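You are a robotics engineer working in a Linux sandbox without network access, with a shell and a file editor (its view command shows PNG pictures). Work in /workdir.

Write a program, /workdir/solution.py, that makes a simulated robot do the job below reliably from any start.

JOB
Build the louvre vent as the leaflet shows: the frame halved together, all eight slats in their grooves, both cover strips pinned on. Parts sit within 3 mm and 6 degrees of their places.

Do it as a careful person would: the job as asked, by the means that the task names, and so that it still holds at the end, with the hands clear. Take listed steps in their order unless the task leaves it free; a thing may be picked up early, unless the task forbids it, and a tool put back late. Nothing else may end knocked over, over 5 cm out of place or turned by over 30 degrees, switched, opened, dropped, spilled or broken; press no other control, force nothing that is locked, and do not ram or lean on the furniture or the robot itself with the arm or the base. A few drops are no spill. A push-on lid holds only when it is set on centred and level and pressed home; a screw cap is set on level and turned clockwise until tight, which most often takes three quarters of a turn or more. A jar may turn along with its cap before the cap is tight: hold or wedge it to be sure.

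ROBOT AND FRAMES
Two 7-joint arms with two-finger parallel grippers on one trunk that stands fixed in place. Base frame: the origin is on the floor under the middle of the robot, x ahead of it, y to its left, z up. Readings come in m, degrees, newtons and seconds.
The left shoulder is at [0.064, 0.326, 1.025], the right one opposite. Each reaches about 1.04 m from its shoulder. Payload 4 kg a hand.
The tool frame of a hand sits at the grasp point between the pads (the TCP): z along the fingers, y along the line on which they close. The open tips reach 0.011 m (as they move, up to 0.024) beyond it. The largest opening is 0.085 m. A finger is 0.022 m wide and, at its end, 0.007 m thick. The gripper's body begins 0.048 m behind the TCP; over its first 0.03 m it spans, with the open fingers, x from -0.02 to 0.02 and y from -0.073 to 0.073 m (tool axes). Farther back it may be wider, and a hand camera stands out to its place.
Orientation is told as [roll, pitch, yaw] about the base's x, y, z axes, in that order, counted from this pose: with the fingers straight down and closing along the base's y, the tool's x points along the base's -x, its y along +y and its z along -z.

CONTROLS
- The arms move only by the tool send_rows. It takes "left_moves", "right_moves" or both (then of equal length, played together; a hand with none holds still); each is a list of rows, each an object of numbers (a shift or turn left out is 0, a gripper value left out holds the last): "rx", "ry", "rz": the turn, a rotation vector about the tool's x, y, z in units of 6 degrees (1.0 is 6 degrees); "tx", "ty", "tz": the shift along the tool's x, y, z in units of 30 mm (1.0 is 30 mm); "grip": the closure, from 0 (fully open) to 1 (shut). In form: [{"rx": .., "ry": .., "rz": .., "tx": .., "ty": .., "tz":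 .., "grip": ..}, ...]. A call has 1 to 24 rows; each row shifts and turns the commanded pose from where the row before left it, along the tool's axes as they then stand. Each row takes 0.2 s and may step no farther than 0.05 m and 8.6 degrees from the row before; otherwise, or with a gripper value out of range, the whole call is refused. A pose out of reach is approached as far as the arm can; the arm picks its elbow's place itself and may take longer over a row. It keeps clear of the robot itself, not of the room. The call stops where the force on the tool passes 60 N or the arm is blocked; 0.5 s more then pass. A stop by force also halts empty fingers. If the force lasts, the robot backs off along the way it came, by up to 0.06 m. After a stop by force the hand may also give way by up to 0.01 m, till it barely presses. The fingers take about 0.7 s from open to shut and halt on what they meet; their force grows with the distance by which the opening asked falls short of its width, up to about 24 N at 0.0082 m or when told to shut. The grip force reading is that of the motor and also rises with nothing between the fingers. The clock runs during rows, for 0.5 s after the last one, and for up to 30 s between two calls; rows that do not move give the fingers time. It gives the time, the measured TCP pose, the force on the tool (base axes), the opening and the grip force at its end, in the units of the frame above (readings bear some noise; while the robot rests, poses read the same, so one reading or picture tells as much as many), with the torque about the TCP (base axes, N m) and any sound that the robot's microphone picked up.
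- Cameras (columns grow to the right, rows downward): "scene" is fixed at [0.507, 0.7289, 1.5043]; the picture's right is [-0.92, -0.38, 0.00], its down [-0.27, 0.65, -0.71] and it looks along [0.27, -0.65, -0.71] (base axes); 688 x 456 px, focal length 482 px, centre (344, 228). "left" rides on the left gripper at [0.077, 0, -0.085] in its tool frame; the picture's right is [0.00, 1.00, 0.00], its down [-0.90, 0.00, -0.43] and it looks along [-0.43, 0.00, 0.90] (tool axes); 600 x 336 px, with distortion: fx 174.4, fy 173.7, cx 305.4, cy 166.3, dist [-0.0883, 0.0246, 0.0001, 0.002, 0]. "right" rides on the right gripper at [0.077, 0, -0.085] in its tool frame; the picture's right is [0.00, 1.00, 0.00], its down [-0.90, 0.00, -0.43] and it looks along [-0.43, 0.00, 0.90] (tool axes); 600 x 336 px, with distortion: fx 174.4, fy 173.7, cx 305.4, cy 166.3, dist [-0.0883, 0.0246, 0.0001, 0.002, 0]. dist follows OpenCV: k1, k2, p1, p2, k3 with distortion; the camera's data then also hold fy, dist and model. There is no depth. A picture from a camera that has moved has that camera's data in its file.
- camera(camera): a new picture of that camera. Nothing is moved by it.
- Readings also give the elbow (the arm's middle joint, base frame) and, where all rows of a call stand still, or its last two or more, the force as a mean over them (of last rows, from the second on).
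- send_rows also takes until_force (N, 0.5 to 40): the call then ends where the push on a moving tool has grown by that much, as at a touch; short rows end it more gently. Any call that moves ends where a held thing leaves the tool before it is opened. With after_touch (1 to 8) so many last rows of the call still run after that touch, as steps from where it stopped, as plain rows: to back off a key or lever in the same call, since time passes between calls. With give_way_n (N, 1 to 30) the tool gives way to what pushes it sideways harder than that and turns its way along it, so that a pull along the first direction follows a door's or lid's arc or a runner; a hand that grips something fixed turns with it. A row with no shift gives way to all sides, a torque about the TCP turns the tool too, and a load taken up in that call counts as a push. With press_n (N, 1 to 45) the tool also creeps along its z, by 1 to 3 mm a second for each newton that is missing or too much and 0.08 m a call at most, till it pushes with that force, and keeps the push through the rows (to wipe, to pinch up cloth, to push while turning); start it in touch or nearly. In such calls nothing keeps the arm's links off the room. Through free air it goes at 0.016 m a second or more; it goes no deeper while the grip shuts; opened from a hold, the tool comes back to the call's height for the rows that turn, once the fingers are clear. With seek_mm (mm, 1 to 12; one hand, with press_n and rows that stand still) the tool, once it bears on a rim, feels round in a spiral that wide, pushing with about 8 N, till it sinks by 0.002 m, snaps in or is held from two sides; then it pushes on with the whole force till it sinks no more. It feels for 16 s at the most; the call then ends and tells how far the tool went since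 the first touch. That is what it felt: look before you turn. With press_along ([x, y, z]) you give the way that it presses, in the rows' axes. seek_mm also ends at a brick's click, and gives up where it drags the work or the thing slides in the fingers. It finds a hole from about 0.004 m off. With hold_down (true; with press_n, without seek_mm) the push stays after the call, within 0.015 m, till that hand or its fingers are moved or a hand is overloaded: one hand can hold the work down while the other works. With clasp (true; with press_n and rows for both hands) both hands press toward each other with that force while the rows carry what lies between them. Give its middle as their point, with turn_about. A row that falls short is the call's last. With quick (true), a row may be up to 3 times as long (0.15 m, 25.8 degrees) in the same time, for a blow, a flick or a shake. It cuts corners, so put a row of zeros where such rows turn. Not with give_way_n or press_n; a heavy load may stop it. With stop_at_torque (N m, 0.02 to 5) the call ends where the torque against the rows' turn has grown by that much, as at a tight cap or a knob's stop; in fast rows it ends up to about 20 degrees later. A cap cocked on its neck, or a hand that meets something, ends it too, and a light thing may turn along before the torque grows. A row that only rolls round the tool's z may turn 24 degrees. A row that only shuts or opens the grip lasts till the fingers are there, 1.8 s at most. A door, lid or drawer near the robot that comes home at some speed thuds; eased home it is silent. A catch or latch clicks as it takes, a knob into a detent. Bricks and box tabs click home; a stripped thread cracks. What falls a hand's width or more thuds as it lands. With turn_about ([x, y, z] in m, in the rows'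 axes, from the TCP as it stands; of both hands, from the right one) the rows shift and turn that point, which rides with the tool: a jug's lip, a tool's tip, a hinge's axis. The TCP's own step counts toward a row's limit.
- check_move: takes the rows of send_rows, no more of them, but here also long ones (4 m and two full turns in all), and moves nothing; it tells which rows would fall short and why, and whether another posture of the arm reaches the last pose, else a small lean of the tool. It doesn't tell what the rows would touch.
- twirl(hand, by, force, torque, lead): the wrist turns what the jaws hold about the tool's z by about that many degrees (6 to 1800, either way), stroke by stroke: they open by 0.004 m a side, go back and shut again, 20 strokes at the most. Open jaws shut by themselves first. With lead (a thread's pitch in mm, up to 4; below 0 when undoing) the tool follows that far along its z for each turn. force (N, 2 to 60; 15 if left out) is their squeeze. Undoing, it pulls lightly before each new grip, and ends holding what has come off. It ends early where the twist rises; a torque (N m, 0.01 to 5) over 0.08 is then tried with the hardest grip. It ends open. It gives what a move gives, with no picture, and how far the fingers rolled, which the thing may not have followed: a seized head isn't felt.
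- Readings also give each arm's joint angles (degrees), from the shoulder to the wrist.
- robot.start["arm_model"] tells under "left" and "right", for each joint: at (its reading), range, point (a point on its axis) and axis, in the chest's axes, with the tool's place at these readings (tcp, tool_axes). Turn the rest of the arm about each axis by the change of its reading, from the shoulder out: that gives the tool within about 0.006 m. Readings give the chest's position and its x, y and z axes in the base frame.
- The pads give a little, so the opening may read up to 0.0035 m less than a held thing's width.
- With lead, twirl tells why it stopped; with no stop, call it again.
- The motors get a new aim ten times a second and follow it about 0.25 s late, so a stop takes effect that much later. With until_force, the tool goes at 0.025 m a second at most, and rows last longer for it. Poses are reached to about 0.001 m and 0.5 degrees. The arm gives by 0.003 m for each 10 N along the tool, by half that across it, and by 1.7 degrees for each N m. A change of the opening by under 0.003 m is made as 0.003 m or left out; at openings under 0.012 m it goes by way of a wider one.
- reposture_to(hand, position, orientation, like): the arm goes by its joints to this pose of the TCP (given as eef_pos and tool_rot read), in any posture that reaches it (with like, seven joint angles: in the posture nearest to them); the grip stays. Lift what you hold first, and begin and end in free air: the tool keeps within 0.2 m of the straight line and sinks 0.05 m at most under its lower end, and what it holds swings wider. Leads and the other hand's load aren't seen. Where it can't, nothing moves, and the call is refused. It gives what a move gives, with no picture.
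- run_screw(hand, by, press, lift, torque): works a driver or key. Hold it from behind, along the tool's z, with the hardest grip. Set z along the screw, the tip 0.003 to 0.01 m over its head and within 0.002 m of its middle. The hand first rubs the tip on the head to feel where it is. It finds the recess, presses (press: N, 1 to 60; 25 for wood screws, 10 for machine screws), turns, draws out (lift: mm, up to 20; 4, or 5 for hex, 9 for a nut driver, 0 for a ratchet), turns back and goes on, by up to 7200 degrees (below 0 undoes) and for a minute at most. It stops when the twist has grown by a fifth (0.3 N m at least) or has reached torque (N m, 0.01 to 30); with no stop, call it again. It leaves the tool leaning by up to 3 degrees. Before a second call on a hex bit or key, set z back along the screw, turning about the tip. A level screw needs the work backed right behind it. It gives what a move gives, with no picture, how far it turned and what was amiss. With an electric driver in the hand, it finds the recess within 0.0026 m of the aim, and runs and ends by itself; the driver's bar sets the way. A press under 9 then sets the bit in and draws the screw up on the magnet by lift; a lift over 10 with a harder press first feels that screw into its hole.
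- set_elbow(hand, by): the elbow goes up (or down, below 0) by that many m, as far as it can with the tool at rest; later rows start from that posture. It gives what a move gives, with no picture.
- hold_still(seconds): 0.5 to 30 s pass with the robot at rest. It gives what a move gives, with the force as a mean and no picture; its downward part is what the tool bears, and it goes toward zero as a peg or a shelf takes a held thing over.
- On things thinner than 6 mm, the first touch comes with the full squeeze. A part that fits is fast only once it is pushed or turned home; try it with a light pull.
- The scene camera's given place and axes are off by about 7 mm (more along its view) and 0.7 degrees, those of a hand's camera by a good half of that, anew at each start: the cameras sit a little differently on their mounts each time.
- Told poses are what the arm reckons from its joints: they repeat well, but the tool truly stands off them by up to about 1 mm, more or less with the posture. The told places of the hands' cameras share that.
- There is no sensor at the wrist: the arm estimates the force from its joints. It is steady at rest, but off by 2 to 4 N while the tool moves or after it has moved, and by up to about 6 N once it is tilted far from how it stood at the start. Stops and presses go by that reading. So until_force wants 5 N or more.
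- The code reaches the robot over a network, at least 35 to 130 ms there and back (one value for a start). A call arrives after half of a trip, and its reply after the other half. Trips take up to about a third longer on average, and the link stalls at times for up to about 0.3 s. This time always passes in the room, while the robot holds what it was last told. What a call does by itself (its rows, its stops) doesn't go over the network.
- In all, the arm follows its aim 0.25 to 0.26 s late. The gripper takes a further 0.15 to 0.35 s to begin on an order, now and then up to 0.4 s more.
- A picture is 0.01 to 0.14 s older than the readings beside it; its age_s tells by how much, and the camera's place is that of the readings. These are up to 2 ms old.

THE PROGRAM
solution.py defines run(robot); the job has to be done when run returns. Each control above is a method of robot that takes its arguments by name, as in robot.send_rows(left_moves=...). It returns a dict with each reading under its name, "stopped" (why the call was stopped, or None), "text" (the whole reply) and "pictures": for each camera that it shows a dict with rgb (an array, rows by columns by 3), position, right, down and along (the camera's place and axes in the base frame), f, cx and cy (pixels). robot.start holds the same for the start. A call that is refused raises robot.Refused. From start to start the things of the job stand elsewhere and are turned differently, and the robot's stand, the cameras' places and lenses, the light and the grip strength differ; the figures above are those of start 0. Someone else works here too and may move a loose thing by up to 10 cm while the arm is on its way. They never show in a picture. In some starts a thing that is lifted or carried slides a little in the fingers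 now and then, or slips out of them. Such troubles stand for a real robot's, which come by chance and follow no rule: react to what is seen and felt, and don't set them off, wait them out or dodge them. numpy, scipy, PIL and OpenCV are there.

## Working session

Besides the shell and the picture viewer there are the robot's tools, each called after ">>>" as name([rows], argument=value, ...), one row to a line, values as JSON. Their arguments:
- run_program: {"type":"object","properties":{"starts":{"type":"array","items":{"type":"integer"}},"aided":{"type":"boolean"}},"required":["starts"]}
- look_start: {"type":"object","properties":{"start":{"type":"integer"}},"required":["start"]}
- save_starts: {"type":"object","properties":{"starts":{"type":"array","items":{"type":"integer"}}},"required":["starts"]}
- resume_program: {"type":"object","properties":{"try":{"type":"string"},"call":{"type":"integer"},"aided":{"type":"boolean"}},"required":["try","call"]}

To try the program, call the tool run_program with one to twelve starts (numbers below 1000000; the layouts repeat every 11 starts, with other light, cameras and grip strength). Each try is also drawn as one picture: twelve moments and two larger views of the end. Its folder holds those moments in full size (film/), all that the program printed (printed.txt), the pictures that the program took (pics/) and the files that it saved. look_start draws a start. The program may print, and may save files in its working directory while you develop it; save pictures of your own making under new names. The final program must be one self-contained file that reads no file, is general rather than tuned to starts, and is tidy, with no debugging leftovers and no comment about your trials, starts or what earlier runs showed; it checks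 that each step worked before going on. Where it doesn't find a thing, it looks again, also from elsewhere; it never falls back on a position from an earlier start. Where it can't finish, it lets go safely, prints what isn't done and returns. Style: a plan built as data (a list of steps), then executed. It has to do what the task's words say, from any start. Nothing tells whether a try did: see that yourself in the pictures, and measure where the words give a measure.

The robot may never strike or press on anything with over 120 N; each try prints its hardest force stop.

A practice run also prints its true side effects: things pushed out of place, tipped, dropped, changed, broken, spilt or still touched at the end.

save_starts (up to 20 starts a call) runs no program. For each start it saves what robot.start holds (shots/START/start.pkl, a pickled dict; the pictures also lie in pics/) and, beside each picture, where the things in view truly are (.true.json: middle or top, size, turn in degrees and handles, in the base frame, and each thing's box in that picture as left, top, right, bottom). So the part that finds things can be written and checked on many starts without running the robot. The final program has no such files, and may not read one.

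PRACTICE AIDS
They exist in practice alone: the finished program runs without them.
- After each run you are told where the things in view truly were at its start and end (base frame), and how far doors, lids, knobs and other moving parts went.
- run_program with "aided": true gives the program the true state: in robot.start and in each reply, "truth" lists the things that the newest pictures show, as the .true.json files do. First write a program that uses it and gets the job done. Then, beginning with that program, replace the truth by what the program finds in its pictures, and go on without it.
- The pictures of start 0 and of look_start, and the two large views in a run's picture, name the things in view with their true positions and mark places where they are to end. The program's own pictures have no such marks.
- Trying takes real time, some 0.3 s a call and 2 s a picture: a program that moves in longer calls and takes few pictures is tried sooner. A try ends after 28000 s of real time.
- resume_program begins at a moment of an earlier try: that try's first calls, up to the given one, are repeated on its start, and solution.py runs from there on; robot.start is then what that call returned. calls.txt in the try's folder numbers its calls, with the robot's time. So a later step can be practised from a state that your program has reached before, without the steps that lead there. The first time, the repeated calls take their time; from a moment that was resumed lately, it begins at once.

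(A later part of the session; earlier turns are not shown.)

```bash
cd /workdir; cat src/d_vision.py src/d_wsearch.py
```

```text
# ---------------------------------------------------------------- seeing

def finger_reach(width):
    """How far the finger tips stand beyond the tool's origin at an opening."""
    return 57.15 * np.sqrt(1 - (width / 114.3 - 0.103) ** 2) - 32.85


def gripper_outline(width):
    """The gripper as convex pieces, each a list of corners in the tool's axes."""
    pad, tip = width / 2, finger_reach(width)
    pieces = [(11, [(pad, tip), (pad + 7, tip), (pad + 7, tip - 38), (pad, tip - 38)]),
              (7, [(pad, tip - 7), (pad + 14, tip - 7), (pad + 14, tip - 50), (pad, tip - 50)]),
              (19, [(pad + 1, tip - 41), (pad + 14, tip - 41), (20, -80), (6, -80)]),
              (14, [(pad + 8, tip - 43), (pad + 30, tip - 43), (72, -88), (20, -88)]),
              (19, [(0, -54), (22, -60), (45, -85), (0, -90)])]
    return [[(x, side * y, z) for x in (-half, half) for y, z in corners] for half, corners in pieces for side in (-1, 1)]


class View:
    """A picture from a hand's camera."""

    def __init__(self, hand, picture):
        self.hand, self.tool, self.lens = hand, hand.pose, picture
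        self.held = [Part('', hand.load.shape, hand.load.pose)] if hand.load else []
        self.image = cv2.GaussianBlur(picture['rgb'].astype(np.float32), (0, 0), 0.6)
        self.told = shift(*hand.pose[:3, 3])
        self.told[:3, :3] = camera_axes(picture)
        self.warp = np.eye(4)  # from the table's coordinates to those that the arm reckons in here
        self.free = np.full(self.image.shape[:2], 255, np.uint8)
        for piece in gripper_outline(hand.width):
            points = [np.add(a, b) / 2 for a, b in itertools.combinations_with_replacement(piece, 2)]
            pixels = self.project(carry(inv(self.camera) @ self.tool, points))
            cv2.fillConvexPoly(self.free, cv2.convexHull(pixels.astype(np.int32)), 0)
        self.free = cv2.erode(self.free, np.ones((2 * hand.margin + 1,) * 2, np.uint8))
        self.free = cv2.erode(self.free, np.ones((7, 7), np.uint8), borderValue=0)

    @property
    def camera(self):
        return self.told @ self.hand.eye

    def project(self, points):
        k1, k2, p1, p2, k3 = self.lens['dist']
        depth = np.maximum(points[..., 2], 0.35 * norm(points, axis=-1))
        x, y = points[..., 0] / depth, points[..., 1] / depth
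        r = x * x + y * y
        scale = 1 + r * (k1 + r * (k2 + r * k3))
        return np.stack([self.lens['f'] * (x * scale + 2 * p1 * x * y + p2 * (r + 2 * x * x)) + self.lens['cx'],
                         self.lens['fy'] * (y * scale + p1 * (r + 2 * y * y) + 2 * p2 * x * y) + self.lens['cy']], -1)

    def shows(self, pixels):
        return sample(self.free, pixels) == 255


def camera_axes(picture):
    return Rotation.from_matrix(np.array([picture['right'], picture['down'], picture['along']]).T).as_matrix()


def sample(image, pixels):
    grid = np.atleast_2d(pixels[..., 0]).astype(np.float32), np.atleast_2d(pixels[..., 1]).astype(np.float32)
    return cv2.remap(image, *grid, cv2.INTER_LINEAR).reshape(pixels.shape[:-1] + image.shape[2:])


def placed(view, part):
    """The part's pose as the view's arm reckons it."""
    return part.pose if part is view.hand.load else view.warp @ part.pose


def shown_edges(view, part):
    return part.shape.held_edges if part is view.hand.load else part.shape.edges


def hidden(view, points, parts):
    """Which of the points lie behind one of the parts."""
    covered = np.zeros(len(points), bool)
    for part in parts:
        into = inv(placed(view, part))
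        start = carry(into, points)
        way = carry(into, view.camera[:3, 3]) - start + 1e-9
        for low, high in part.shape.boxes:
            a, b = (low + 0.5 - start) / way, (high - 0.5 - start) / way
            covered |= np.maximum(np.minimum(a, b).max(1), 0) < np.minimum(np.maximum(a, b).min(1), 1)
    return covered


COARSEST = 0.33  # pixels to a mm; where a face shows smaller than this, its edges run together


class Match:
    """The edges of a part that a view should show, and where the picture has them."""

    def __init__(self, view, part, parts, reach):
        self.view, self.part = view, part
        edges, pose = shown_edges(view, part), placed(view, part)
        to_camera = inv(view.camera) @ pose
        points = carry(to_camera, edges[:, 0])
        pixels = view.project(points)
        along, inward = (view.project(points + edges[:, k] @ to_camera[:3, :3].T) - pixels for k in (1, 2))
        length, signed = norm(along, axis=1) + 1e-9, edges[:, 2].any(1)
        along /= length[:, None]
        normal = along[:, ::-1] * (1, -1)
        breadth = np.where(signed, (normal * inward).sum(1), 1)
        keep = view.shows(pixels) & (norm(points, axis=1) < 420) & (np.minimum(length, abs(breadth)) > COARSEST)
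        keep[keep] = ~hidden(view, carry(pose, edges[keep, 0]), parts)
        self.edges, self.signed, pixels, along = edges[keep], signed[keep], pixels[keep], along[keep]
        if not keep.any():
            return
        self.normal = (normal * np.sign(breadth)[:, None])[keep]
        steps = np.arange(-reach - 1.5, reach + 1.51, 0.5)
        spots = pixels[:, None] + steps[:, None] * self.normal[:, None]
        profile = np.mean([sample(view.image, spots + k * along[:, None]) for k in (-0.8, 0, 0.8)], 0)
        slope = profile[:, 4:] - profile[:, :-4]
        slope = np.where(self.signed[:, None], slope @ part.shape.colour, 0.6 * norm(slope, axis=2))
        steps, rows = steps[2:-2], np.arange(len(pixels))
        peaks = (slope[:, 1:-1] >= slope[:, :-2]) & (slope[:, 1:-1] > slope[:, 2:])
        best = (peaks * slope[:, 1:-1] / (1 + (steps[1:-1] / reach) ** 2)).argmax(1)
        before, top, after = (slope[rows, best + k] for k in range(3))
        offset = steps[best + 1] + 0.25 * (before - after) / np.minimum(before - 2 * top + after, -1e-6)
        self.weight = peaks[rows, best] * np.clip(top / 10 - 0.5, 0, 1) * view.shows(spots[rows, best + 3])
        self.seen = pixels + np.clip(offset, -reach, reach)[:, None] * self.normal

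    def misfit(self):
        """Pixel errors, the points in the camera's axes and how the errors grow as the points move."""
        points = carry(inv(self.view.camera) @ placed(self.view, self.part), self.edges[:, 0])
        error = lambda moved: ((self.view.project(moved) - self.seen) * self.normal).sum(1)
        errors = error(points)
        return errors, points, np.stack([error(points + 0.01 * step) - errors for step in np.eye(3)], 1) / 0.01


# How freely a pose may change in a fit: along X, Y and Z and about them.
UNKNOWN = (30, 30, 0.01, 0.01, 0.01, 10)
STANDING = (3, 3, 0.01, 0.01, 0.01, 1.5)
LAID = (1, 1, 0.01, 0.01, 0.01, 0.4)
STILL = (0.1, 0.1, 0.01, 0.01, 0.01, 0.03)
RACKING = (0.1, 0.6, 0.01, 0.01, 0.01, 0.03)
JOINTED = (0.3, 0.4, 0.01, 0.01, 0.01, 0.3)
GROOVED = (1, 0.3, 3, 0.5, 2, 0.3)
IN_HAND = {SLAT: (0.01, 0.4, 4, 0.01, 0.01, 0.01), PIN: (3, 0.7, 0.3, 0.01, 0.01, 0.01)}  # little of these shows
WARP = (0.4, 0.4, 0.4, 0.1, 0.1, 0.1)
EYE = (5, 5, 5, 0.7, 0.7, 0.7)


def fit(views, loose, parts, reaches=(6, 4, 2.5, 2), calibrate=False):
    """Moves parts, views and, if asked, the cameras' mounts until the parts' edges lie on those in the pictures.

    loose maps each part to be fitted to its freedom; parts are all that may hide something.
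    Returns for each loose part how many of its lengthwise and crosswise edge samples were found and were in view.
    """
    hands = list({view.hand: None for view in views}) if calibrate else []
    slots = {thing: slice(6 * i, 6 * i + 6) for i, thing in enumerate([*loose, *views, *hands])}
    spread = np.r_[np.ravel([*loose.values()] + [WARP] * len(views) + [EYE] * len(hands)), 0.3]
    total = np.zeros(len(spread))  # the last entry is how far bright faces bloom, in pixels
    for reach in reaches:
        matches = [Match(view, part, parts, reach) for view in views for part in loose if len(shown_edges(view, part))]
        matches = [match for match in matches if len(match.edges)]
        blocks, errors, weights = [np.zeros((0, len(spread)))], [[]], [[]]
        for match in matches:
            view, part = match.view, match.part
            error, points, gradient = match.misfit()
            block = np.zeros((len(error), len(spread)))
            movers = [(thing, placed(view, thing), 1) for thing in (part, part.base) if thing in loose]
            movers += [(view.hand, view.camera, -1)] * calibrate
            movers += [(view, view.camera, 1)] * (part is not view.hand.load)
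            for thing, frame, sign in movers:
                into = inv(frame) @ view.camera
                pull = sign * gradient @ into[:3, :3].T
                block[:, slots[thing]] = np.c_[pull, np.radians(np.cross(carry(into, points), pull))]
            block[:, -1] = -1.0 * match.signed
            blocks.append(block)
            errors.append(error + block[:, -1] * total[-1])
            weights.append(match.weight)
        jacobian, errors, weights = np.vstack(blocks), np.concatenate(errors), np.concatenate(weights)
        step = np.zeros(len(spread))
        for scale in reach * np.geomspace(0.6, 0.2, 8):
            trust = jacobian.T * weights / (1 + ((errors + jacobian @ step) / scale) ** 2) / max(0.5, scale) ** 2
            step = -np.linalg.solve(trust @ jacobian + np.diag(spread ** -2.0), trust @ errors + total / spread ** 2)
        total += step
        for part in loose:
            move_with_riders(part, part.pose @ twist(step[slots[part]]), parts)
        for view in views:
            view.warp = view.camera @ twist(step[slots[view]]) @ inv(view.camera) @ view.warp
        for hand in hands:
            hand.eye = hand.eye @ twist(step[slots[hand]])
    tally = {part: np.zeros((2, 2)) for part in loose}
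    for match in matches:
        good = (match.weight > 0.3) & (abs(match.misfit()[0]) < 1.0)
        lengthwise = abs(match.edges[:, 1, match.part.shape.size.argmax()]) > 0.75
        tally[match.part] += [[(good & group).sum(), group.sum()] for group in (lengthwise, ~lengthwise)]
    return tally


def confirmed(tally):
    (long_found, long_shown), (cross_found, cross_shown) = tally
    return long_found >= max(6, 0.6 * long_shown) and cross_found >= 0.45 * cross_shown


# ---------------------------------------------------------------- finding parts that stand upright

CELL = 2.0
AREA = (470, 1050, -600, 600)  # the part of the table that is searched: x from, x to, y from, y to


def top_view(views, z):
    """The plane at height z in colours relative to the table's, and which cells of it were seen."""
    x, y = np.meshgrid(np.arange(*AREA[:2], CELL), np.arange(*AREA[2:], CELL), indexing='ij')
    plane = np.stack([x, y, np.full_like(x, z)], -1)
    total, weights = np.zeros((*x.shape, 3)), np.full(x.shape, 1e-12)
    for view in views:
        points = carry(inv(view.camera), plane)
        pixels = view.project(points)
        steep = (view.camera[2, 3] - z) / norm(points, axis=-1)
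        weight = view.shows(pixels) * (steep > 0.45) * steep ** 8
        colours = sample(view.image, pixels)
        table = (weight > 0) & (x > 530) & (x < 830) & (abs(y) < 520)
        if table.any():
            total += weight[..., None] * colours / np.median(colours[table], 0)
            weights += weight
    return (total / weights[..., None]).astype(np.float32), (weights > 1e-9).astype(np.float32)


def find_bars(views, shape, z, row=(0,), headings=range(-45, 46, 3)):
    """Poses at which the shape's top, or a row of them side by side, shows at height z, the likeliest first."""
    colours, seen = top_view(views, z)
    soft = cv2.blur(colours, (3, 3))
    tinted = (soft[..., 0] > 1.09 * soft[..., 1]) == (shape.colour is RED)
    layers = (colours @ shape.colour / shape.colour.sum()).astype(np.float32), seen, tinted.astype(np.float32)
    long = shape.size[:2].argmax()
    length, half = shape.size[long], shape.size[1 - long] / 2 / CELL
    spots = np.arange(-(length // 2 // CELL) - 12, length // 2 // CELL + 13) * CELL
    solid = np.any([(low[long] < spots) & (spots < high[long]) for low, high in shape.boxes if high[2] == shape.size[2]], 0)
    side = int(np.hypot(*seen.shape))
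    along = lambda image, kernel: cv2.filter2D(image, -1, (kernel / kernel.sum())[:, None], borderType=cv2.BORDER_CONSTANT)
    best, best_heading = np.zeros(seen.shape, np.float32), np.zeros(seen.shape)
    for angle in headings:
        warp = cv2.getRotationMatrix2D((seen.shape[1] / 2, seen.shape[0] / 2), -angle - 90 * long, 1)
        warp[:, 2] += (side - seen.shape[1]) / 2, (side - seen.shape[0]) / 2
        image, known, tint = (cv2.blur(cv2.warpAffine(layer, warp, (side, side)), (3, 3)) for layer in layers)
        inner, outer = max(round(half - 3), 0), round(half + 3)
        rise = np.minimum(*(np.roll(image, way * inner, 1) - np.roll(image, way * outer, 1) for way in (-1, 1)))
        known = (cv2.blur(known, (2 * outer + 1, 1)) > 0.99).astype(np.float32)
        bar = known * tint * np.tanh(np.maximum(rise, 0) / 0.3)
        score = along(bar, solid) / np.maximum(along(known, solid), 0.85) - 0.4 * along(bar, ~solid)
        score = np.mean([np.roll(score, round(offset / CELL), 1) for offset in row], 0)
        score = cv2.warpAffine(score, warp, seen.shape[::-1], flags=cv2.WARP_INVERSE_MAP | cv2.INTER_LINEAR)
        best_heading[score > best] = angle
        best = np.maximum(best, score)
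    peaks = np.argwhere((best == cv2.dilate(best, np.ones((9, 9)))) & (best > 0.3))
    return [shift(AREA[0] + CELL * i, AREA[2] + CELL * j, z - shape.size[2]) @ turn('z', best_heading[i, j])
            for i, j in sorted(peaks, key=lambda peak: -best[tuple(peak)])]


def table_edge(views, z):
    """The x at which the table begins in front of the robot; the floor and the table's trim are bluer than its top."""
    colours, seen = top_view(views, z)
    band = slice(int((-200 - AREA[2]) / CELL), int((200 - AREA[2]) / CELL))
    off = (colours[:70, band, 2] > 1.2 * colours[:70, band, 0]) | (seen[:70, band] == 0)
    return AREA[0] + CELL * (np.nonzero(np.r_[1, off.mean(1)] > 0.3)[0].max())


# ---------------------------------------------------------------- finding a part however it lies

def cast(view, parts, table):
    """For each pixel, how far its ray runs and the number of the face that it meets: three to a part, -1 for the table."""
    lens, (rows, columns) = view.lens, view.free.shape
    pixels = np.dstack(np.meshgrid(np.arange(columns), np.arange(rows))).reshape(-1, 1, 2).astype(np.float32)
    matrix = np.array([[lens['f'], 0, lens['cx']], [0, lens['fy'], lens['cy']], [0, 0, 1]])
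    camera = inv(view.warp) @ view.camera
    rays = np.c_[cv2.undistortPoints(pixels, matrix, np.array(lens['dist']))[:, 0], np.ones(len(pixels))] @ camera[:3, :3].T
    rays /= norm(rays, axis=1, keepdims=True)
    far, face = (table - camera[2, 3]) / np.minimum(rays[:, 2], -1e-3), np.full(len(rays), -1)
    for index, part in enumerate(parts):
        start, way = carry(inv(part.pose), camera[:3, 3])[:, None], (rays @ part.pose[:3, :3] + 1e-9).T.copy()
        for low, high in part.shape.boxes:
            a, b = (low[:, None] - start) / way, (high[:, None] - start) / way
            enter = np.minimum(a, b)
            depth = enter.max(0)
            hit = (depth > 0) & (depth < np.maximum(a, b).min(0)) & (depth < far - 1e-3)
            far[hit], face[hit] = depth[hit], 3 * index + enter[:, hit].argmax(0)
    return far.reshape(rows, columns), face.reshape(rows, columns)


class Clues:
    """What in a view speaks for a missing part: its colour and edges where the known parts don't explain them."""

    def __init__(self, view, shape, known, table):
        self.view, known = view, known + view.held
        far, face = cast(view, known, table)
        self.far = np.where(view.free > 0, far, 0)
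        logs = np.log(cv2.GaussianBlur(view.image, (0, 0), 0.7) + 4)
        tint = logs[..., :2] - logs[..., 1:]
        tint -= np.median(tint[(view.free > 0) & (face < 0) & (far < max(350, np.percentile(far[face < 0], 40)))], 0)
        expected = np.array([part.shape.tint for part in known] + [(0, 0)])[face // 3]
        dx, dy = (cv2.Sobel(np.dstack([logs[..., 1], 2.5 * tint]), -1, k, 1 - k) / 8 for k in (1, 0))
        grain = np.dstack([(dx * dx - dy * dy).sum(2), (2 * dx * dy).sum(2)])  # edges by twice their direction
        power = norm(grain, axis=2)
        grain *= (power / (cv2.dilate(power, np.ones((3, 3))) + 0.03 ** 2) ** 2)[..., None]
        colour = np.tanh((np.square(tint - expected).sum(2) - np.square(tint - shape.tint).sum(2)) / 0.012)
        explained = cv2.morphologyEx((face + 1).astype(np.uint8), cv2.MORPH_GRADIENT, np.ones((3, 3))) > 0
        self.layers = np.dstack([colour - 0.6 * norm(grain, axis=2), grain * np.where(explained, 0.3, 1)[..., None]])
        self.maps = None

    def soften(self, blur):
        soft = cv2.GaussianBlur(self.layers, (0, 0), blur) * (1, 0.5 + blur, 0.5 + blur)
        self.maps = np.dstack([self.far, soft]).astype(np.float32)

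    def score(self, poses, skin):
        """How much speaks for the skin at each pose, and how much would at the best."""
        into, skin = (inv(self.view.camera) @ self.view.warp @ poses).astype(np.float32), skin.astype(np.float32)
        turned = lambda vectors: vectors @ into[:, :3, :3].transpose(0, 2, 1)
        points = turned(skin[:, :3]) + into[:, None, :3, 3]
        distance, pixels = norm(points, axis=2), self.view.project(points)
        a, b = (-(turned(skin[:, k:k + 3]) * points).sum(2) / distance for k in (3, 6))
        far, colour, cosine, sine = np.moveaxis(sample(self.maps, pixels), 2, 0)
        tangent = np.cross(skin[:, 3:6], skin[:, 6:9])
        edge = tangent.any(1)
        rounded = edge & (norm(tangent, axis=1) < 0.9)  # such edges show only as outlines
        weight = np.where(rounded, a * b < 0, np.maximum(a, b) > 0) * (distance < far + 4) * skin[:, 9]
        dx, dy = np.moveaxis(self.view.project(points[:, edge] + turned(tangent[edge])) - pixels[:, edge], 2, 0)
        weight[:, ~edge] *= 0.12 * a[:, ~edge]
        weight[:, edge] *= np.hypot(dx, dy) / norm(tangent[edge], axis=1)
        colour[:, edge] = ((dy * dy - dx * dx) * cosine[:, edge] - 2 * dx * dy * sine[:, edge]) / (dx * dx + dy * dy + 1e-9) - 0.2
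        return (weight * colour).sum(1), weight.sum(1)


def laden_shape(base, riders):
    """What a part and those that ride on it show from above."""
    members = [base] * (base.shape is not FRAME) + riders
    skin = np.vstack([moved_skin(part.pose, part.shape.skin) for part in members])
    skin = skin[(np.maximum(skin[:, 5], skin[:, 8]) > 0.7) & (gaps(skin[:, :3] + 3 * UP, members, 0) > 0)]
    tint = np.mean(list({part.shape.tint for part in members}), 0)
    return Shape(base.shape.size, None, tint, skin=moved_skin(inv(base.pose), skin))


def guess_poses(shape, spots, table, upright, rng):
    """Random ways for the shape to lie at the spots, as poses of its middle axes."""
    count = len(spots)
    plain = rng.random((3, count)) < [[0.5], [0.8], [0.4]]
    angles = np.c_[np.where(plain[0], 90 * rng.integers(4, size=count), rng.uniform(0, 360, count)),
                   rng.normal(0, np.where(plain[1], 6, 60 if shape is PIN else 15)), rng.uniform(0, 360, count)]
    poses = np.tile(np.eye(4), (count, 1, 1))
    poses[:, :3, :3] = Rotation.from_euler('xyz', angles * ((0, 0, 1) if upright else 1), degrees=True).as_matrix()
    poses[:, :2, 3] = spots
    half = abs(shape.size @ shape.axes[:3, :3]) / 2
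    poses[:, 2, 3] = table + abs(poses[:, 2, :3]) @ half + np.where(plain[2] | upright, 0, rng.uniform(0, 56, count))
    return poses


def search(views, shape, known, table, spots, rng, upright=False):
    """The likeliest pose of a shape about the spots, and the share of what could speak for it that does."""
    clues = [Clues(view, shape, known, table) for view in views]
    skin = moved_skin(inv(shape.axes), shape.skin)
    some = lambda count: skin[rng.permutation(len(skin))[:count]]

    def rate(poses, rows, solid=False):
        batches = np.array_split(poses, len(poses) // 2000 + 1)
        scores = np.concatenate([sum(clue.score(batch, rows)[0] for clue in clues) for batch in batches])
        if solid:
            points = rows[:, :3] @ poses[:, :3, :3].transpose(0, 2, 1) + poses[:, None, :3, 3]
            sunk = np.maximum(-0.7 - gaps(points.reshape(-1, 3), known, table), 0).reshape(len(poses), -1)
            scores -= 0.05 * len(clues) * np.minimum(sunk, 5) @ rows[:, 9]
        return scores

    poses = guess_poses(shape, spots, table, upright, rng)
    stride = np.array([8, 4, 0, 0, 0, 2] if upright else [4, 4, 4, 0, 12, 12] if shape is PIN else [8, 4, 4, 12, 3, 3])
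    for clue in clues:
        clue.soften(4)
    poses = poses[np.argsort(-rate(poses, some(40)))[:4000]]
    for blur, keep, tries, step in ((4, 120, 12, 1), (2, 30, 25, 0.5), (1, 6, 60, 0.25), (0.6, 2, 120, 0.1)):
        for clue in clues:
            clue.soften(blur)
        rows, kept = some(round(250 / blur)), []
        for pose in poses[np.argsort(-rate(poses, rows, blur < 4))]:
            if len(kept) < keep and all(abs(pose - other)[:3].dot([20, 20, 20, 1]).max() > 8 * step for other in kept):
                kept.append(pose)
        poses = np.array(kept)
        for _ in range(8):
            size = len(poses), tries, 6
            steps = step * stride * rng.normal(size=size) * rng.choice([0, 0.4, 1.2], size) * (np.arange(tries) > 0)[:, None]
            changes = np.tile(np.eye(4), (len(poses) * tries, 1, 1))
            changes[:, :3, 3] = steps.reshape(-1, 6)[:, :3]
            changes[:, :3, :3] = Rotation.from_rotvec(steps.reshape(-1, 6)[:, 3:], degrees=True).as_matrix()
            trials = np.repeat(poses, tries, 0) @ changes
            scores = rate(trials, rows, blur < 4).reshape(size[:2])
            poses = trials.reshape(-1, tries, 4, 4)[np.arange(len(poses)), scores.argmax(1)]
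    best = poses[[scores.max(1).argmax()]]
    found, possible = np.sum([clue.score(best, skin) for clue in clues], 0)[:, 0]
    return best[0] @ inv(shape.axes), found / (possible + 0.2 * shape.size.sum() * len(clues))
```

```bash
cd /workdir; cat src/e_hand.py src/e_pinch.py src/f_bench.py
```

```text
# ---------------------------------------------------------------- hands

WRIST = 309.0  # from the tool's origin back to the wrist
REACH = 715.0  # from shoulder to wrist, with some to spare
JITTER = np.diag(np.square([0.33] * 3 + [0.16] * 3))  # of the arm about its commanded pose


@functools.lru_cache(None)
def gripper_points(width):
    """Points on the gripper, its camera and the wrist in the tool's axes."""
    points = []
    for index, piece in enumerate(gripper_outline(width)):
        spacing, half, profile = (4.0, 7.0, 10.0)[min(index // 2, 2)], piece[-1][0], np.array(piece[:4])
        for start, end in zip(profile, np.roll(profile, 1, 0)):
            for point in np.linspace(start, end, int(norm(end - start) / spacing) + 1, endpoint=False):
                points += [(x, *point[1:]) for x in np.linspace(-half, half, int(2 * half / spacing) + 2)]
    points += itertools.product(range(50, 101, 12), range(-24, 25, 12), (-74, -94, -114))
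    points += [48 * out - z * UP for out in compass(16) for z in range(100, 320, 20)]
    return np.array(points)


class Hand:
    """One arm with its gripper and camera. Goals are given in the table's coordinates."""

    def __init__(self, robot, name):
        self.robot, self.name, self.side = robot, name, 1 if name == 'left' else -1
        self.load, self.grip = None, None  # the held part and its pose in the tool's axes
        self.warp, self.margin = np.eye(4), 12
        self.read(robot.start, anchor=True)
        picture = robot.start['pictures'][name]
        self.eye = shift(*(1000 * np.array(picture['position']) - self.pose[:3, 3]) @ camera_axes(picture))

    def read(self, reply, anchor=False):
        value = lambda key: np.array(reply[f'{self.name}_{key}'], float)
        self.pose = shift(*1000 * value('eef_pos')) @ turn('xyz', value('tool_rot')) @ DOWN
        self.width, self.force = 1000 * value('width'), value('contact_force')
        if anchor:
            self.aim, self.doubt = self.pose, JITTER
        if self.load:
            self.load.pose = self.pose @ self.grip

    @property
    def at(self):
        """The commanded pose."""
        return inv(self.warp) @ self.aim

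    @property
    def load_at(self):
        """Where the held part is."""
        return inv(self.warp) @ self.load.pose

    @property
    def load_points(self):
        return carry(self.grip, self.load.shape.corners) if self.load else ()

    def stretch(self, tool):
        return norm(carry(tool, (0, 0, -WRIST)) - (60, 330 * self.side, 1025))

    def yaw(self, tool):
        """The heading of the closing axis, counted the way that the wrist can turn."""
        return self.side * ((self.side * np.degrees(np.arctan2(-tool[0, 1], tool[1, 1])) + 70) % 360 - 70)

    def reaches(self, tool):
        return 330 < self.stretch(tool) < REACH and -35 < self.side * self.yaw(tool) < 250

    def rows(self, goals, pace, swing):
        """Rows through the goals, of pace mm and swing degrees at the most, and the pose that they end at."""
        poses = [self.aim]
        for goal in goals:
            start, goal = poses[-1], self.warp @ goal
            way = untwist(inv(start) @ goal)
            count = int(max(norm(way[:3]) / pace, norm(way[3:]) / swing)) + 1
            poses += [blend(start, goal, (index + 1) / count) for index in range(count)]
        return [dict(zip(('tx', 'ty', 'tz', 'rx', 'ry', 'rz'), (untwist(inv(a) @ b) / [30, 30, 30, 6, 6, 6]).tolist()))
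                for a, b in zip(poses, poses[1:])], poses[-1]

    def can_follow(self, goals):
        rows, _ = self.rows(goals, 400, 80)
        try:
            return 'every row is in reach' in self.robot.check_move(**{f'{self.name}_moves': rows})['text']
        except self.robot.Refused:
            return False

    def view(self):
        return View(self, self.robot.camera(camera=self.name)['pictures'][self.name])

    def reposture(self, goal, like):
        angles = Rotation.from_matrix((goal @ DOWN)[:3, :3]).as_euler('xyz', degrees=True)
        self.read(self.robot.reposture_to(hand=self.name, position=(goal[:3, 3] / 1000).tolist(),
                                          orientation=angles.tolist(), like=list(like)), anchor=True)

    def send(self, rows, **options):
        reply = self.robot.send_rows(**{f'{self.name}_moves': rows}, **options)
        self.read(reply, anchor=bool(reply['stopped']))
        if self.load and (self.width < 3 or 'left the tool' in str(reply['stopped'])):
            part, self.load = self.load, None
            part.astray = True
            raise Trouble(f'the {part.name} slipped out of the fingers')
        return reply['stopped']

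    def fingers(self, opening):
        self.send([{'grip': 1 - opening / 85}])

    def take(self, part, grip):
        self.load, self.grip = part, grip
        part.pose, part.base = self.pose @ grip, None

    def release(self, play):
        """Opens the fingers by so many mm."""
        self.load.pose, self.load = self.load_at, None
        self.fingers(min(self.width + play, 85))

    def move(self, *goals, opening=None, pace=45.0, contact=False, **options):
        """Goes through the goals at pace mm a row. Returns why the arm stopped early, if it did."""
        rows, end = self.rows(goals, pace, 8)
        if opening is not None:
            rows[0]['grip'] = 1 - opening / 85
        for first in range(0, len(rows), 24):
            stopped = self.send(rows[first:first + 24], **options)
            if stopped:
                return stopped
        self.follow(end, contact)
        return None

    def follow(self, aim, contact):
        """Rows add to a commanded pose that is never told, so it is filtered from the readings in free air."""
        back = inv(aim) @ self.aim
        spread = np.kron(np.eye(2), back[:3, :3])
        spread[:3, 3:] = np.radians(np.cross(back[:3, 3], back[:3, :3].T).T)
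        self.aim, self.doubt = aim, spread @ self.doubt @ spread.T + 0.02 * JITTER
        if not contact:
            error = untwist(inv(aim) @ self.pose)
            if error @ np.linalg.solve(self.doubt + JITTER, error) > 150:
                self.aim, self.doubt = self.pose, JITTER
            else:
                gain = self.doubt @ inv(self.doubt + JITTER)
                self.aim, self.doubt = aim @ twist(gain @ error), self.doubt - gain @ self.doubt

    def bring(self, *poses, **options):
        """Moves the held part through the poses."""
        return self.move(*(pose @ inv(self.grip) for pose in poses), **options)

    def short_of(self, goal, way):
        """How far the tool stands short of the goal along a way."""
        return (goal - inv(self.warp) @ self.pose)[:3, 3] @ way / norm(way)

    def ease(self, *poses):
        """Eases the held part through the poses into a joint. Returns whether it went all the way."""
        tools = [self.at, *(pose @ inv(self.grip) for pose in poses)]
        stopped = self.move(*tools[1:], pace=2.5, until_force=10, contact=True)
        return not stopped and self.short_of(tools[-1], (tools[-1] - tools[-2])[:3, 3]) < 2.5

    def feel(self, goal, step=2.0):
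        """Goes to the goal in steps. Returns by how many mm something that it met keeps it short, else 0.

        The arm yields so softly that a touch shows in its lag long before it shows in the force.
        """
        start = self.at
        way = (goal - start)[:3, 3]
        for share in np.linspace(0, 1, int(norm(way) / step) + 2)[1:]:
            aim = blend(start, goal, share)
            if self.move(aim, contact=True) or self.short_of(aim, way) > 1.6:
                return max(self.short_of(goal, way), 0.1)
        return 0.0


# ---------------------------------------------------------------- grasps

def grasp(shape, x, y, depth, yaw, lean):
    """A tool pose in a part's axes with the finger tips that deep under its top."""
    return shift(x, y, shape.size[2] - depth) @ stance(yaw, lean) @ shift(z=-24)


def fingertip(spot, yaw, lean, lowest=True):
    """The tool pose that puts the lowest edge of the shut finger tips at the spot, or else their foremost edge."""
    return spot @ stance(yaw, lean) @ shift(np.copysign(11, -lean if lowest else lean), 0, -24)


# For a part that stands upright: the grasp and the opening to come with.
USUAL = {END: (grasp(END, -15, 0, 20, 0, 28), 30), SLAT: (grasp(SLAT, -20, 0, 12, 0, 28), 16),
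         STRIP: (grasp(STRIP, 0, -12, 5.5, -90, -24), 40), PIN: (grasp(PIN, 0, 0, 12.5, 0, 20), 26)}
SIDE_GRASP = grasp(FAR_SIDE, 0, -20, 24, -90, -24)

# One way to take a part: the tool's pose in its axes before and after the fingers shut, its width and the opening.
Pinch = namedtuple('Pinch', 'merit approach hold width opening')


def slack(grip):
    """The ways, in its own axes, in which a pinched part can slide and turn between the pads."""
    across = abs(grip[1, :3]) > 0.7
    return np.r_[~across, across]


def bar_pinches(shape, pose):
    """The ways to pinch a bar from above, across its thickness or its height, squarely or askew.

    Taken askew by its narrow faces it turns square in the fingers; taken by its wide ones it stays as it lies.
    """
    size = abs(shape.size @ shape.axes[:3, :3]).round()
    for square, skew in itertools.product(range(0, 360, 90), range(-45, 46, 15)):
        across, deep = size[:0:-1] if square % 180 else size[1:]
        inset, sine, cosine = min(deep / 2, 6), np.sin(np.radians(abs(skew))), np.cos(np.radians(skew))
        face = shape.axes @ turn('x', square) @ shift(z=deep / 2 - inset)
        askew, stays = face @ turn('x', skew), abs(skew) > np.degrees(np.arctan2(deep, across))
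        if tilt(pose @ askew) > 52 or (stays and abs(skew) > 30):
            continue
        span = across * cosine + 2 * inset * sine
        for lean, yaw, overlap in itertools.product((-28, -14, 0, 14, 28), (0, 180), (3.5, 5, 6.5, 9, 12)):
            corner = 11 * np.sin(np.radians(abs(lean)))
            depth = overlap - corner + across / 2 * sine - inset * cosine
            tool = shift(z=-depth) @ stance(yaw, lean) @ shift(z=-finger_reach(across))
            for x, margin in itertools.product(range(-60, 61, 15), (3.5, 8)):
                merit = 0.7 * min(overlap - corner / 2, 9) - 0.06 * abs(skew) - abs(x) * size.prod() / 2e6
                approach = askew @ shift(x) @ tool
                yield Pinch(merit, approach, approach if stays else face @ shift(x) @ tool,
                            span if stays else across, round(span + 2 * margin))


def pin_pinches(pose):
    """The ways to pinch a pin's head from above. The closing axis then counts as its Y."""
    for azimuth, lean in itertools.product(range(0, 360, 12), (50, 35, 20, 0, -30, -45, -60, -70, -80, -90)):
        for beyond, opening in itertools.product((2, 3.5, 5, 7), (22, 30)):
            hold = shift(z=32) @ stance(0, lean) @ shift(z=beyond - 24)
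            approach = turn('z', azimuth) @ hold
            if tilt(pose @ approach) > 130:
                yield Pinch(0.8 * beyond - 0.01 * abs(lean), approach, hold, 16, opening)


# ---------------------------------------------------------------- the bench: where things are, and the way between them

HOME = {'left': (shift(480, 360, 1020) @ stance(20), (-27, 26, -60, 79, 22, 88, 135)),
        'right': (shift(480, -400, 1020) @ stance(-60), (-15, 18, -25, 90, 8, 75, 115))}
# Where the hands look over the table from: x, y, height, yaw, lean, roll.
TOUR = {'right': [(660, -130, 210, 0, 12, 0), (700, -250, 140, -20, 30, 15), (690, -380, 200, -90, 0, 12),
                  (720, -260, 130, -170, -25, 0), (690, -70, 160, -90, -20, 15)],
        'left': [(660, 290, 210, 0, 12, 0), (680, 390, 190, 90, 0, -12), (720, 330, 120, 10, 28, -15),
                 (660, 60, 130, -10, 25, 35)]}
# How the left hand looks at one spot from all round: yaw, lean, roll. The right hand mirrors it.
ROUND = [(0, 30, 0), (0, 10, 38), (0, 10, -38), (90, 25, -10), (90, -30, -10)]
# A look is fitted closely first and, failing that, widely: pixels searched in each round, and the least freedom.
FITS = [((6, 4, 2.5, 2), 0), ((14, 10, 6, 4, 2.5, 2), (10, 10, 0, 0, 0, 4))]
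FOUND = 0.2  # the share of clues at which a search has found its part


class Bench:
    def __init__(self, robot):
        self.left, self.right = self.hands = Hand(robot, 'left'), Hand(robot, 'right')
        self.rng = np.random.default_rng(1)
        self.table = 740.0  # a first guess; the survey measures it
        self.far, self.near = Part('far side', FAR_SIDE), Part('near side', NEAR_SIDE)
        self.ends = [Part(f'end {i + 1}', END) for i in range(2)]
        self.slats = [Part(f'slat {i + 1}', SLAT) for i in range(8)]
        self.strips = [Part(f'cover strip {i + 1}', STRIP) for i in range(2)]
        self.pins = [Part(f'pin {i + 1}', PIN) for i in range(4)]
        self.rack, self.block = Part('slat rack', RACK), Part('pin block', BLOCK)
        self.parts = [self.far, self.near, *self.ends, *self.slats, *self.strips, *self.pins, self.rack, self.block]
        self.frame = Part('frame', FRAME)  # what has been built rides on it
        self.done = set()                  # names of steps; a step that fits a part has that part's name

    def other(self, hand):
        return self.right if hand is self.left else self.left

    def holder(self, part):
        return next((hand for hand in self.hands if hand.load is part), None)

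    def known(self, *but):
        """The parts that lie at known places."""
        return [part for part in self.parts
                if part.pose is not None and not part.astray and not self.holder(part) and part not in but]

    def level(self, pose, z=0.0):
        """The pose set upright at a height over the table."""
        return shift(*pose[:2, 3], self.table + z) @ turn('z', heading(pose))

    def span(self, y, inset=0.0):
        """The pose of a bar from the near side to the far side at their own Y."""
        far, near = carry(self.far.pose, (-inset, y, 0)), carry(self.near.pose, (inset, y, 0))
        return shift(*(far + near) / 2) @ turn('z', np.degrees(np.arctan2(*(far - near)[1::-1])))

    # ------------------------------------------------------------ getting about

    def room(self, tool, opening, parts):
        """The least gap between the gripper at a pose and the table or the parts."""
        return gaps(carry(tool, gripper_points(round(opening))), parts, self.table).min()

    def ceiling(self):
        """The height at which things are carried."""
        tops = [carry(part.pose, part.shape.corners)[:, 2].max() for part in self.known()]
        return max([self.table + (90 if any(part.astray for part in self.parts) else 50), *tops]) + 12

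    def rise(self, tool, load):
        """How far the tool has to be raised to clear everything on the table; load holds points that it carries."""
        lowest = carry(tool, [*gripper_points(40), *load])[:, 2].min()
        return max(0, self.ceiling() + (0 if len(load) else 15) - lowest)

    def way(self, hand, start, goal, load=()):
        """Tool poses that lead to the goal over everything on the table."""
        over, yaws = [start, goal], (hand.yaw(start), hand.yaw(goal))
        if abs(yaws[1] - yaws[0]) > 120:
            y = hand.side * max(0, hand.side * (start + goal)[1, 3] / 2)
            over.insert(1, shift(620, y, self.table + 130) @ stance(np.mean(yaws)))
        over = [shift(z=self.rise(pose, load)) @ pose for pose in over]
        sag = max(self.rise(blend(a, b, 0.5), load) for a, b in zip(over, over[1:]))
        return [shift(z=sag) @ pose for pose in over] + [goal]

    def travel(self, hand, goal, opening=None):
        """Takes the tool to the goal; the other hand gets out of the way first unless it holds something."""
        other = self.other(hand)
        if not other.load and norm((other.at - HOME[other.name][0])[:3, 3]) > 20 and goal is not HOME[hand.name][0]:
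            self.park(other)
        if hand.move(*self.way(hand, hand.at, goal, hand.load_points), opening=opening, pace=30 if hand.load else 45):
            raise Trouble(f'the {hand.name} arm was stopped on its way')

    def park(self, hand):
        self.travel(hand, HOME[hand.name][0])

    def view_from(self, hand, tool):
        self.travel(hand, shift(z=self.rise(tool, hand.load_points)) @ tool, opening=None if hand.load else 0)
        return hand.view()

    # ------------------------------------------------------------ checking on things

    def look(self, hand, loose, needed, stations=()):
        """Measures the loose parts and the hand's load, from where the hand is or from the stations.

        Needed parts that aren't there are marked as astray. Returns the tally of each part's edges.
        """
        views, loose = [self.view_from(hand, tool) for tool in stations] or [hand.view()], dict(loose)
        if hand.load:
            loose[hand.load] = IN_HAND.get(hand.load.shape, np.where(slack(hand.grip), 4, 0.4))
        before = {part: part.pose for part in [*self.parts, self.frame]}
        for reaches, least in FITS:
            eased = {part: free if part.base in loose or part is hand.load else np.maximum(free, least)
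                     for part, free in loose.items()}
            tally = fit(views, eased, self.known() + [hand.load] * bool(hand.load), reaches)
            tally[self.frame] = sum((tally[part] for part in loose if part.base is self.frame), np.zeros((2, 2)))
            missed = [part for part in needed if not confirmed(tally[part])]
            if not missed:
                hand.warp = views[-1].warp
                return tally
            for part, pose in before.items():
                part.pose = pose
            for view in views:
                view.warp = np.eye(4)
        for part in missed:
            self.mislay(part)
        raise Trouble(f'the {missed[0].name} is not where it was')

    def mislay(self, part):
        """Marks a part to be searched for. Once the frame has a joint, its bars go astray only with it."""
        if part.base is self.frame and part.shape.colour is RED:
            part = self.frame
        if part is self.frame and not any(end.base is part for end in self.ends):
            self.near.base = self.far.base = None
            self.mislay(self.near)
            part = self.far
        part.astray = True
        self.done.discard(part.name)

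    def frame_freedom(self, loosely=False):
        """How freely the frame and the bars on it may move in a look."""
        jointed = all(end.base is self.frame for end in self.ends) and not loosely
        freedoms = {NEAR_SIDE: STILL, FAR_SIDE: RACKING, END: JOINTED, STRIP: LAID} if jointed else {}
        return {self.frame: STANDING, **{part: freedoms.get(part.shape, LAID) for part in self.known()
                                         if part.base is self.frame and part.shape not in (SLAT, PIN)}}

    # ------------------------------------------------------------ the first look at everything

    def tour(self, wander=0.0):
        return [self.view_from(hand, shift(*self.rng.uniform(-wander, wander, 2)) @ shift(x, y, self.table + z) @ stance(*angles))
                for hand in (self.right, self.left) for x, y, z, *angles in TOUR[hand.name]]

    def survey(self):
        """Finds all parts, the table's height, the true places of the hands' cameras and a site for the vent."""
        again = self.far.pose is not None
        for hand in (self.right, self.left):
            if again:
                self.park(hand)
            hand.reposture(*HOME[hand.name])
        views = self.tour(20 * again)
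        boards = [part for part in self.parts if len(part.shape.edges)]
        self.identify(views)
        fit(views, dict.fromkeys(boards, (30, 30, 10, 0.01, 0.01, 10)), boards, (12, 9, 6, 4, 2.5, 2), calibrate=True)
        self.table = np.mean([part.pose[2, 3] for part in [self.far, self.near, *self.ends, *self.strips]])
        self.touch_table()
        for view in views:
            view.warp = np.eye(4)
        self.identify(views)
        tally = fit(views, dict.fromkeys(boards, UNKNOWN), boards, (5, 3, 2, 2), calibrate=True)
        for part in boards:
            if not confirmed(tally[part]):
                raise Trouble(f'the {part.name} was not found')
        self.rack.pose = self.level(blend(self.slats[0].pose, self.slats[-1].pose, 0.5))
        for slat in self.slats:
            slat.base = self.rack
        for pin, y in zip(self.pins, PIN_ROW):
            pin.pose, pin.base = self.block.pose @ shift(0, y, BLOCK_FLOOR), self.block
        self.homes = {part: part.pose for part in self.parts}
        self.frame.pose = self.site = self.choose_site(table_edge(views, self.table))
        self.left.margin = self.right.margin = 4

    def identify(self, views):
        found = []

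        def take(shape, top, count, order, **options):
            poses = []
            for pose in find_bars(views, shape, self.table + top, **options):
                if len(poses) < count and all(clearance(shape, pose, other) > -4 for other in found):
                    poses.append(pose)
                    found.append(Part('', shape, pose))
            if len(poses) < count:
                raise Trouble('not all parts were found')
            return sorted(poses, key=lambda pose: -pose[order, 3])

        self.far.pose, self.near.pose = take(FAR_SIDE, HEIGHT, 2, 0)
        self.ends[0].pose, self.ends[1].pose = take(END, HEIGHT, 2, 1)
        self.strips[0].pose, self.strips[1].pose = take(STRIP, 12, 2, 1, headings=range(-135, -44, 3))
        row, = take(SLAT, RACK_FLOOR + 42, 1, 1, row=SLAT_ROW)
        self.block.pose, = take(BLOCK, 20, 1, 1)
        for slat, y in zip(self.slats, SLAT_ROW):
            slat.pose = row @ shift(y=y)

    def touch_table(self):
        """Pictures give heights only roughly, so the near side's top is touched."""
        hand = self.right
        tool = lambda z: fingertip(self.level(self.near.pose, HEIGHT + z) @ shift(-2, -40), -90, -15)
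        self.travel(hand, tool(6))
        short = hand.feel(tool(-8), 1.5)
        hand.move(tool(30))
        if not 2 < short < 13:
            raise Trouble('the near side was not felt where it was seen')
        self.table += short - 8

    def choose_site(self, edge):
        """A free place for the vent at which both arms reach all that they have to."""
        things = [*self.ends, *self.strips, self.slats[0], self.block]

        def cost(site):
            room = min(clearance(FRAME, site, thing) for thing in things)
            front = carry(site, [(-104, -164, 0), (-104, 164, 0)])[:, 0].min() - edge
            reach = max(self.left.stretch(site @ shift(y=SLAT_ROW[0]) @ SEAT @ shift(z=55) @ USUAL[SLAT][0]),
                        self.right.stretch(site @ shift(0, JOINT_Y, 55) @ USUAL[END][0]))
            return reach + 5 * max(0, 25 - room) + 5 * max(0, 10 - front) + 0.5 * abs(heading(site))

        return min((shift(x, y, self.table) @ turn('z', angle) for x in range(620, 711, 10)
                    for y in range(-40, 51, 10) for angle in range(-21, 4, 3)), key=cost)

    # ------------------------------------------------------------ searching for what fell or was moved

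    def look_round(self, spot):
        """Views of a spot from several sides, fitted to the parts that are known."""
        spot = shift(*spot[:2], self.table + 20)
        hand = min(self.hands, key=lambda hand: (not hand.load, hand.stretch(spot @ DOWN)))
        views = []
        for angles in ROUND + self.rng.uniform(-5, 5, (len(ROUND), 3)):
            tool = spot @ stance(*angles * (hand.side, 1, hand.side)) @ shift(-48, 0, -125)
            while hand.stretch(tool) > REACH:
                tool = shift(-10, np.clip(330 * hand.side - tool[1, 3], -4, 4)) @ tool
            views.append(self.view_from(hand, tool))
        loose = {part: LAID for part in self.known() if not part.upset and part.base is not self.frame}
        if not self.frame.astray:
            loose.update(self.frame_freedom())
        fit(views, {part: free for part, free in loose.items() if part.shape is not PIN}, self.known())
        return views

    def find(self, part, views):
        """Moves a part, and those that ride on it, to where it is now: near its last place, or else anywhere."""
        riders = [other for other in self.parts if other.base is part]
        shape, known = laden_shape(part, riders) if riders else part.shape, self.known(part, *riders)
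        middle = lambda pose: (pose @ shape.axes)[:2, 3]
        seek = lambda views, spots: search(views, shape, known, self.table, spots, self.rng, bool(riders))
        pose, share = seek(views, self.rng.normal(middle(part.pose), 60, (80000, 2)))
        if share < FOUND:
            pose, share = seek(views + self.tour(20), self.rng.uniform((510, -560), (900, 560), (250000, 2)))
        if share < 1.5 * FOUND or norm(middle(pose) - middle(part.pose)) > 45:
            pose, share = seek(self.look_round(middle(pose)), self.rng.normal(middle(pose), 15, (30000, 2)))
        if share < FOUND:
            raise Trouble(f'the {part.name} was not found')
        looks_alike = shape.flips + [turn('z', 180)]
        move_with_riders(part, max((pose @ flip for flip in looks_alike),
                                   key=lambda pose: 3 * pose[2, 2] + np.trace(pose[:3, :3].T @ part.pose[:3, :3])), self.parts)

    def locate(self, part):
        """Finds a part that is astray. If it stood in the rack or the block, that may be what has moved."""
        views, base = self.look_round((part.pose @ part.shape.axes)[:3, 3]), part.base
        if base in (self.rack, self.block):
            before = part.pose
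            self.find(base, views)
            if norm((part.pose - before)[:3, 3]) > 4:
                part.astray = False
                return
        part.base = None
        self.find(part, views)
        part.astray = False
        if part is not self.frame:
            part.upset = not self.stands_ready(part)

    def stands_ready(self, part):
        """Whether a part that was found stands upright on something, within reach of its usual grasp."""
        floor = min((0, RACK_FLOOR, HEIGHT / 2, HEIGHT), key=lambda z: abs(self.table + z - part.pose[2, 3]))
        pose = self.level(part.pose, floor)
        if part.shape is PIN or abs(carry(pose, part.shape.corners) - carry(part.pose, part.shape.corners)).max() > 4.5:
            return False
        hand = self.left if part.shape is SLAT else self.right
        hold, opening = USUAL.get(part.shape, (SIDE_GRASP, 40))
        for flipped in (pose, pose @ turn('z', 180))[:len(part.shape.flips)]:
            if hand.reaches(flipped @ hold) and self.room(flipped @ hold, opening, self.known(part)) > 1:
                part.pose = flipped
                return True
        return False
```

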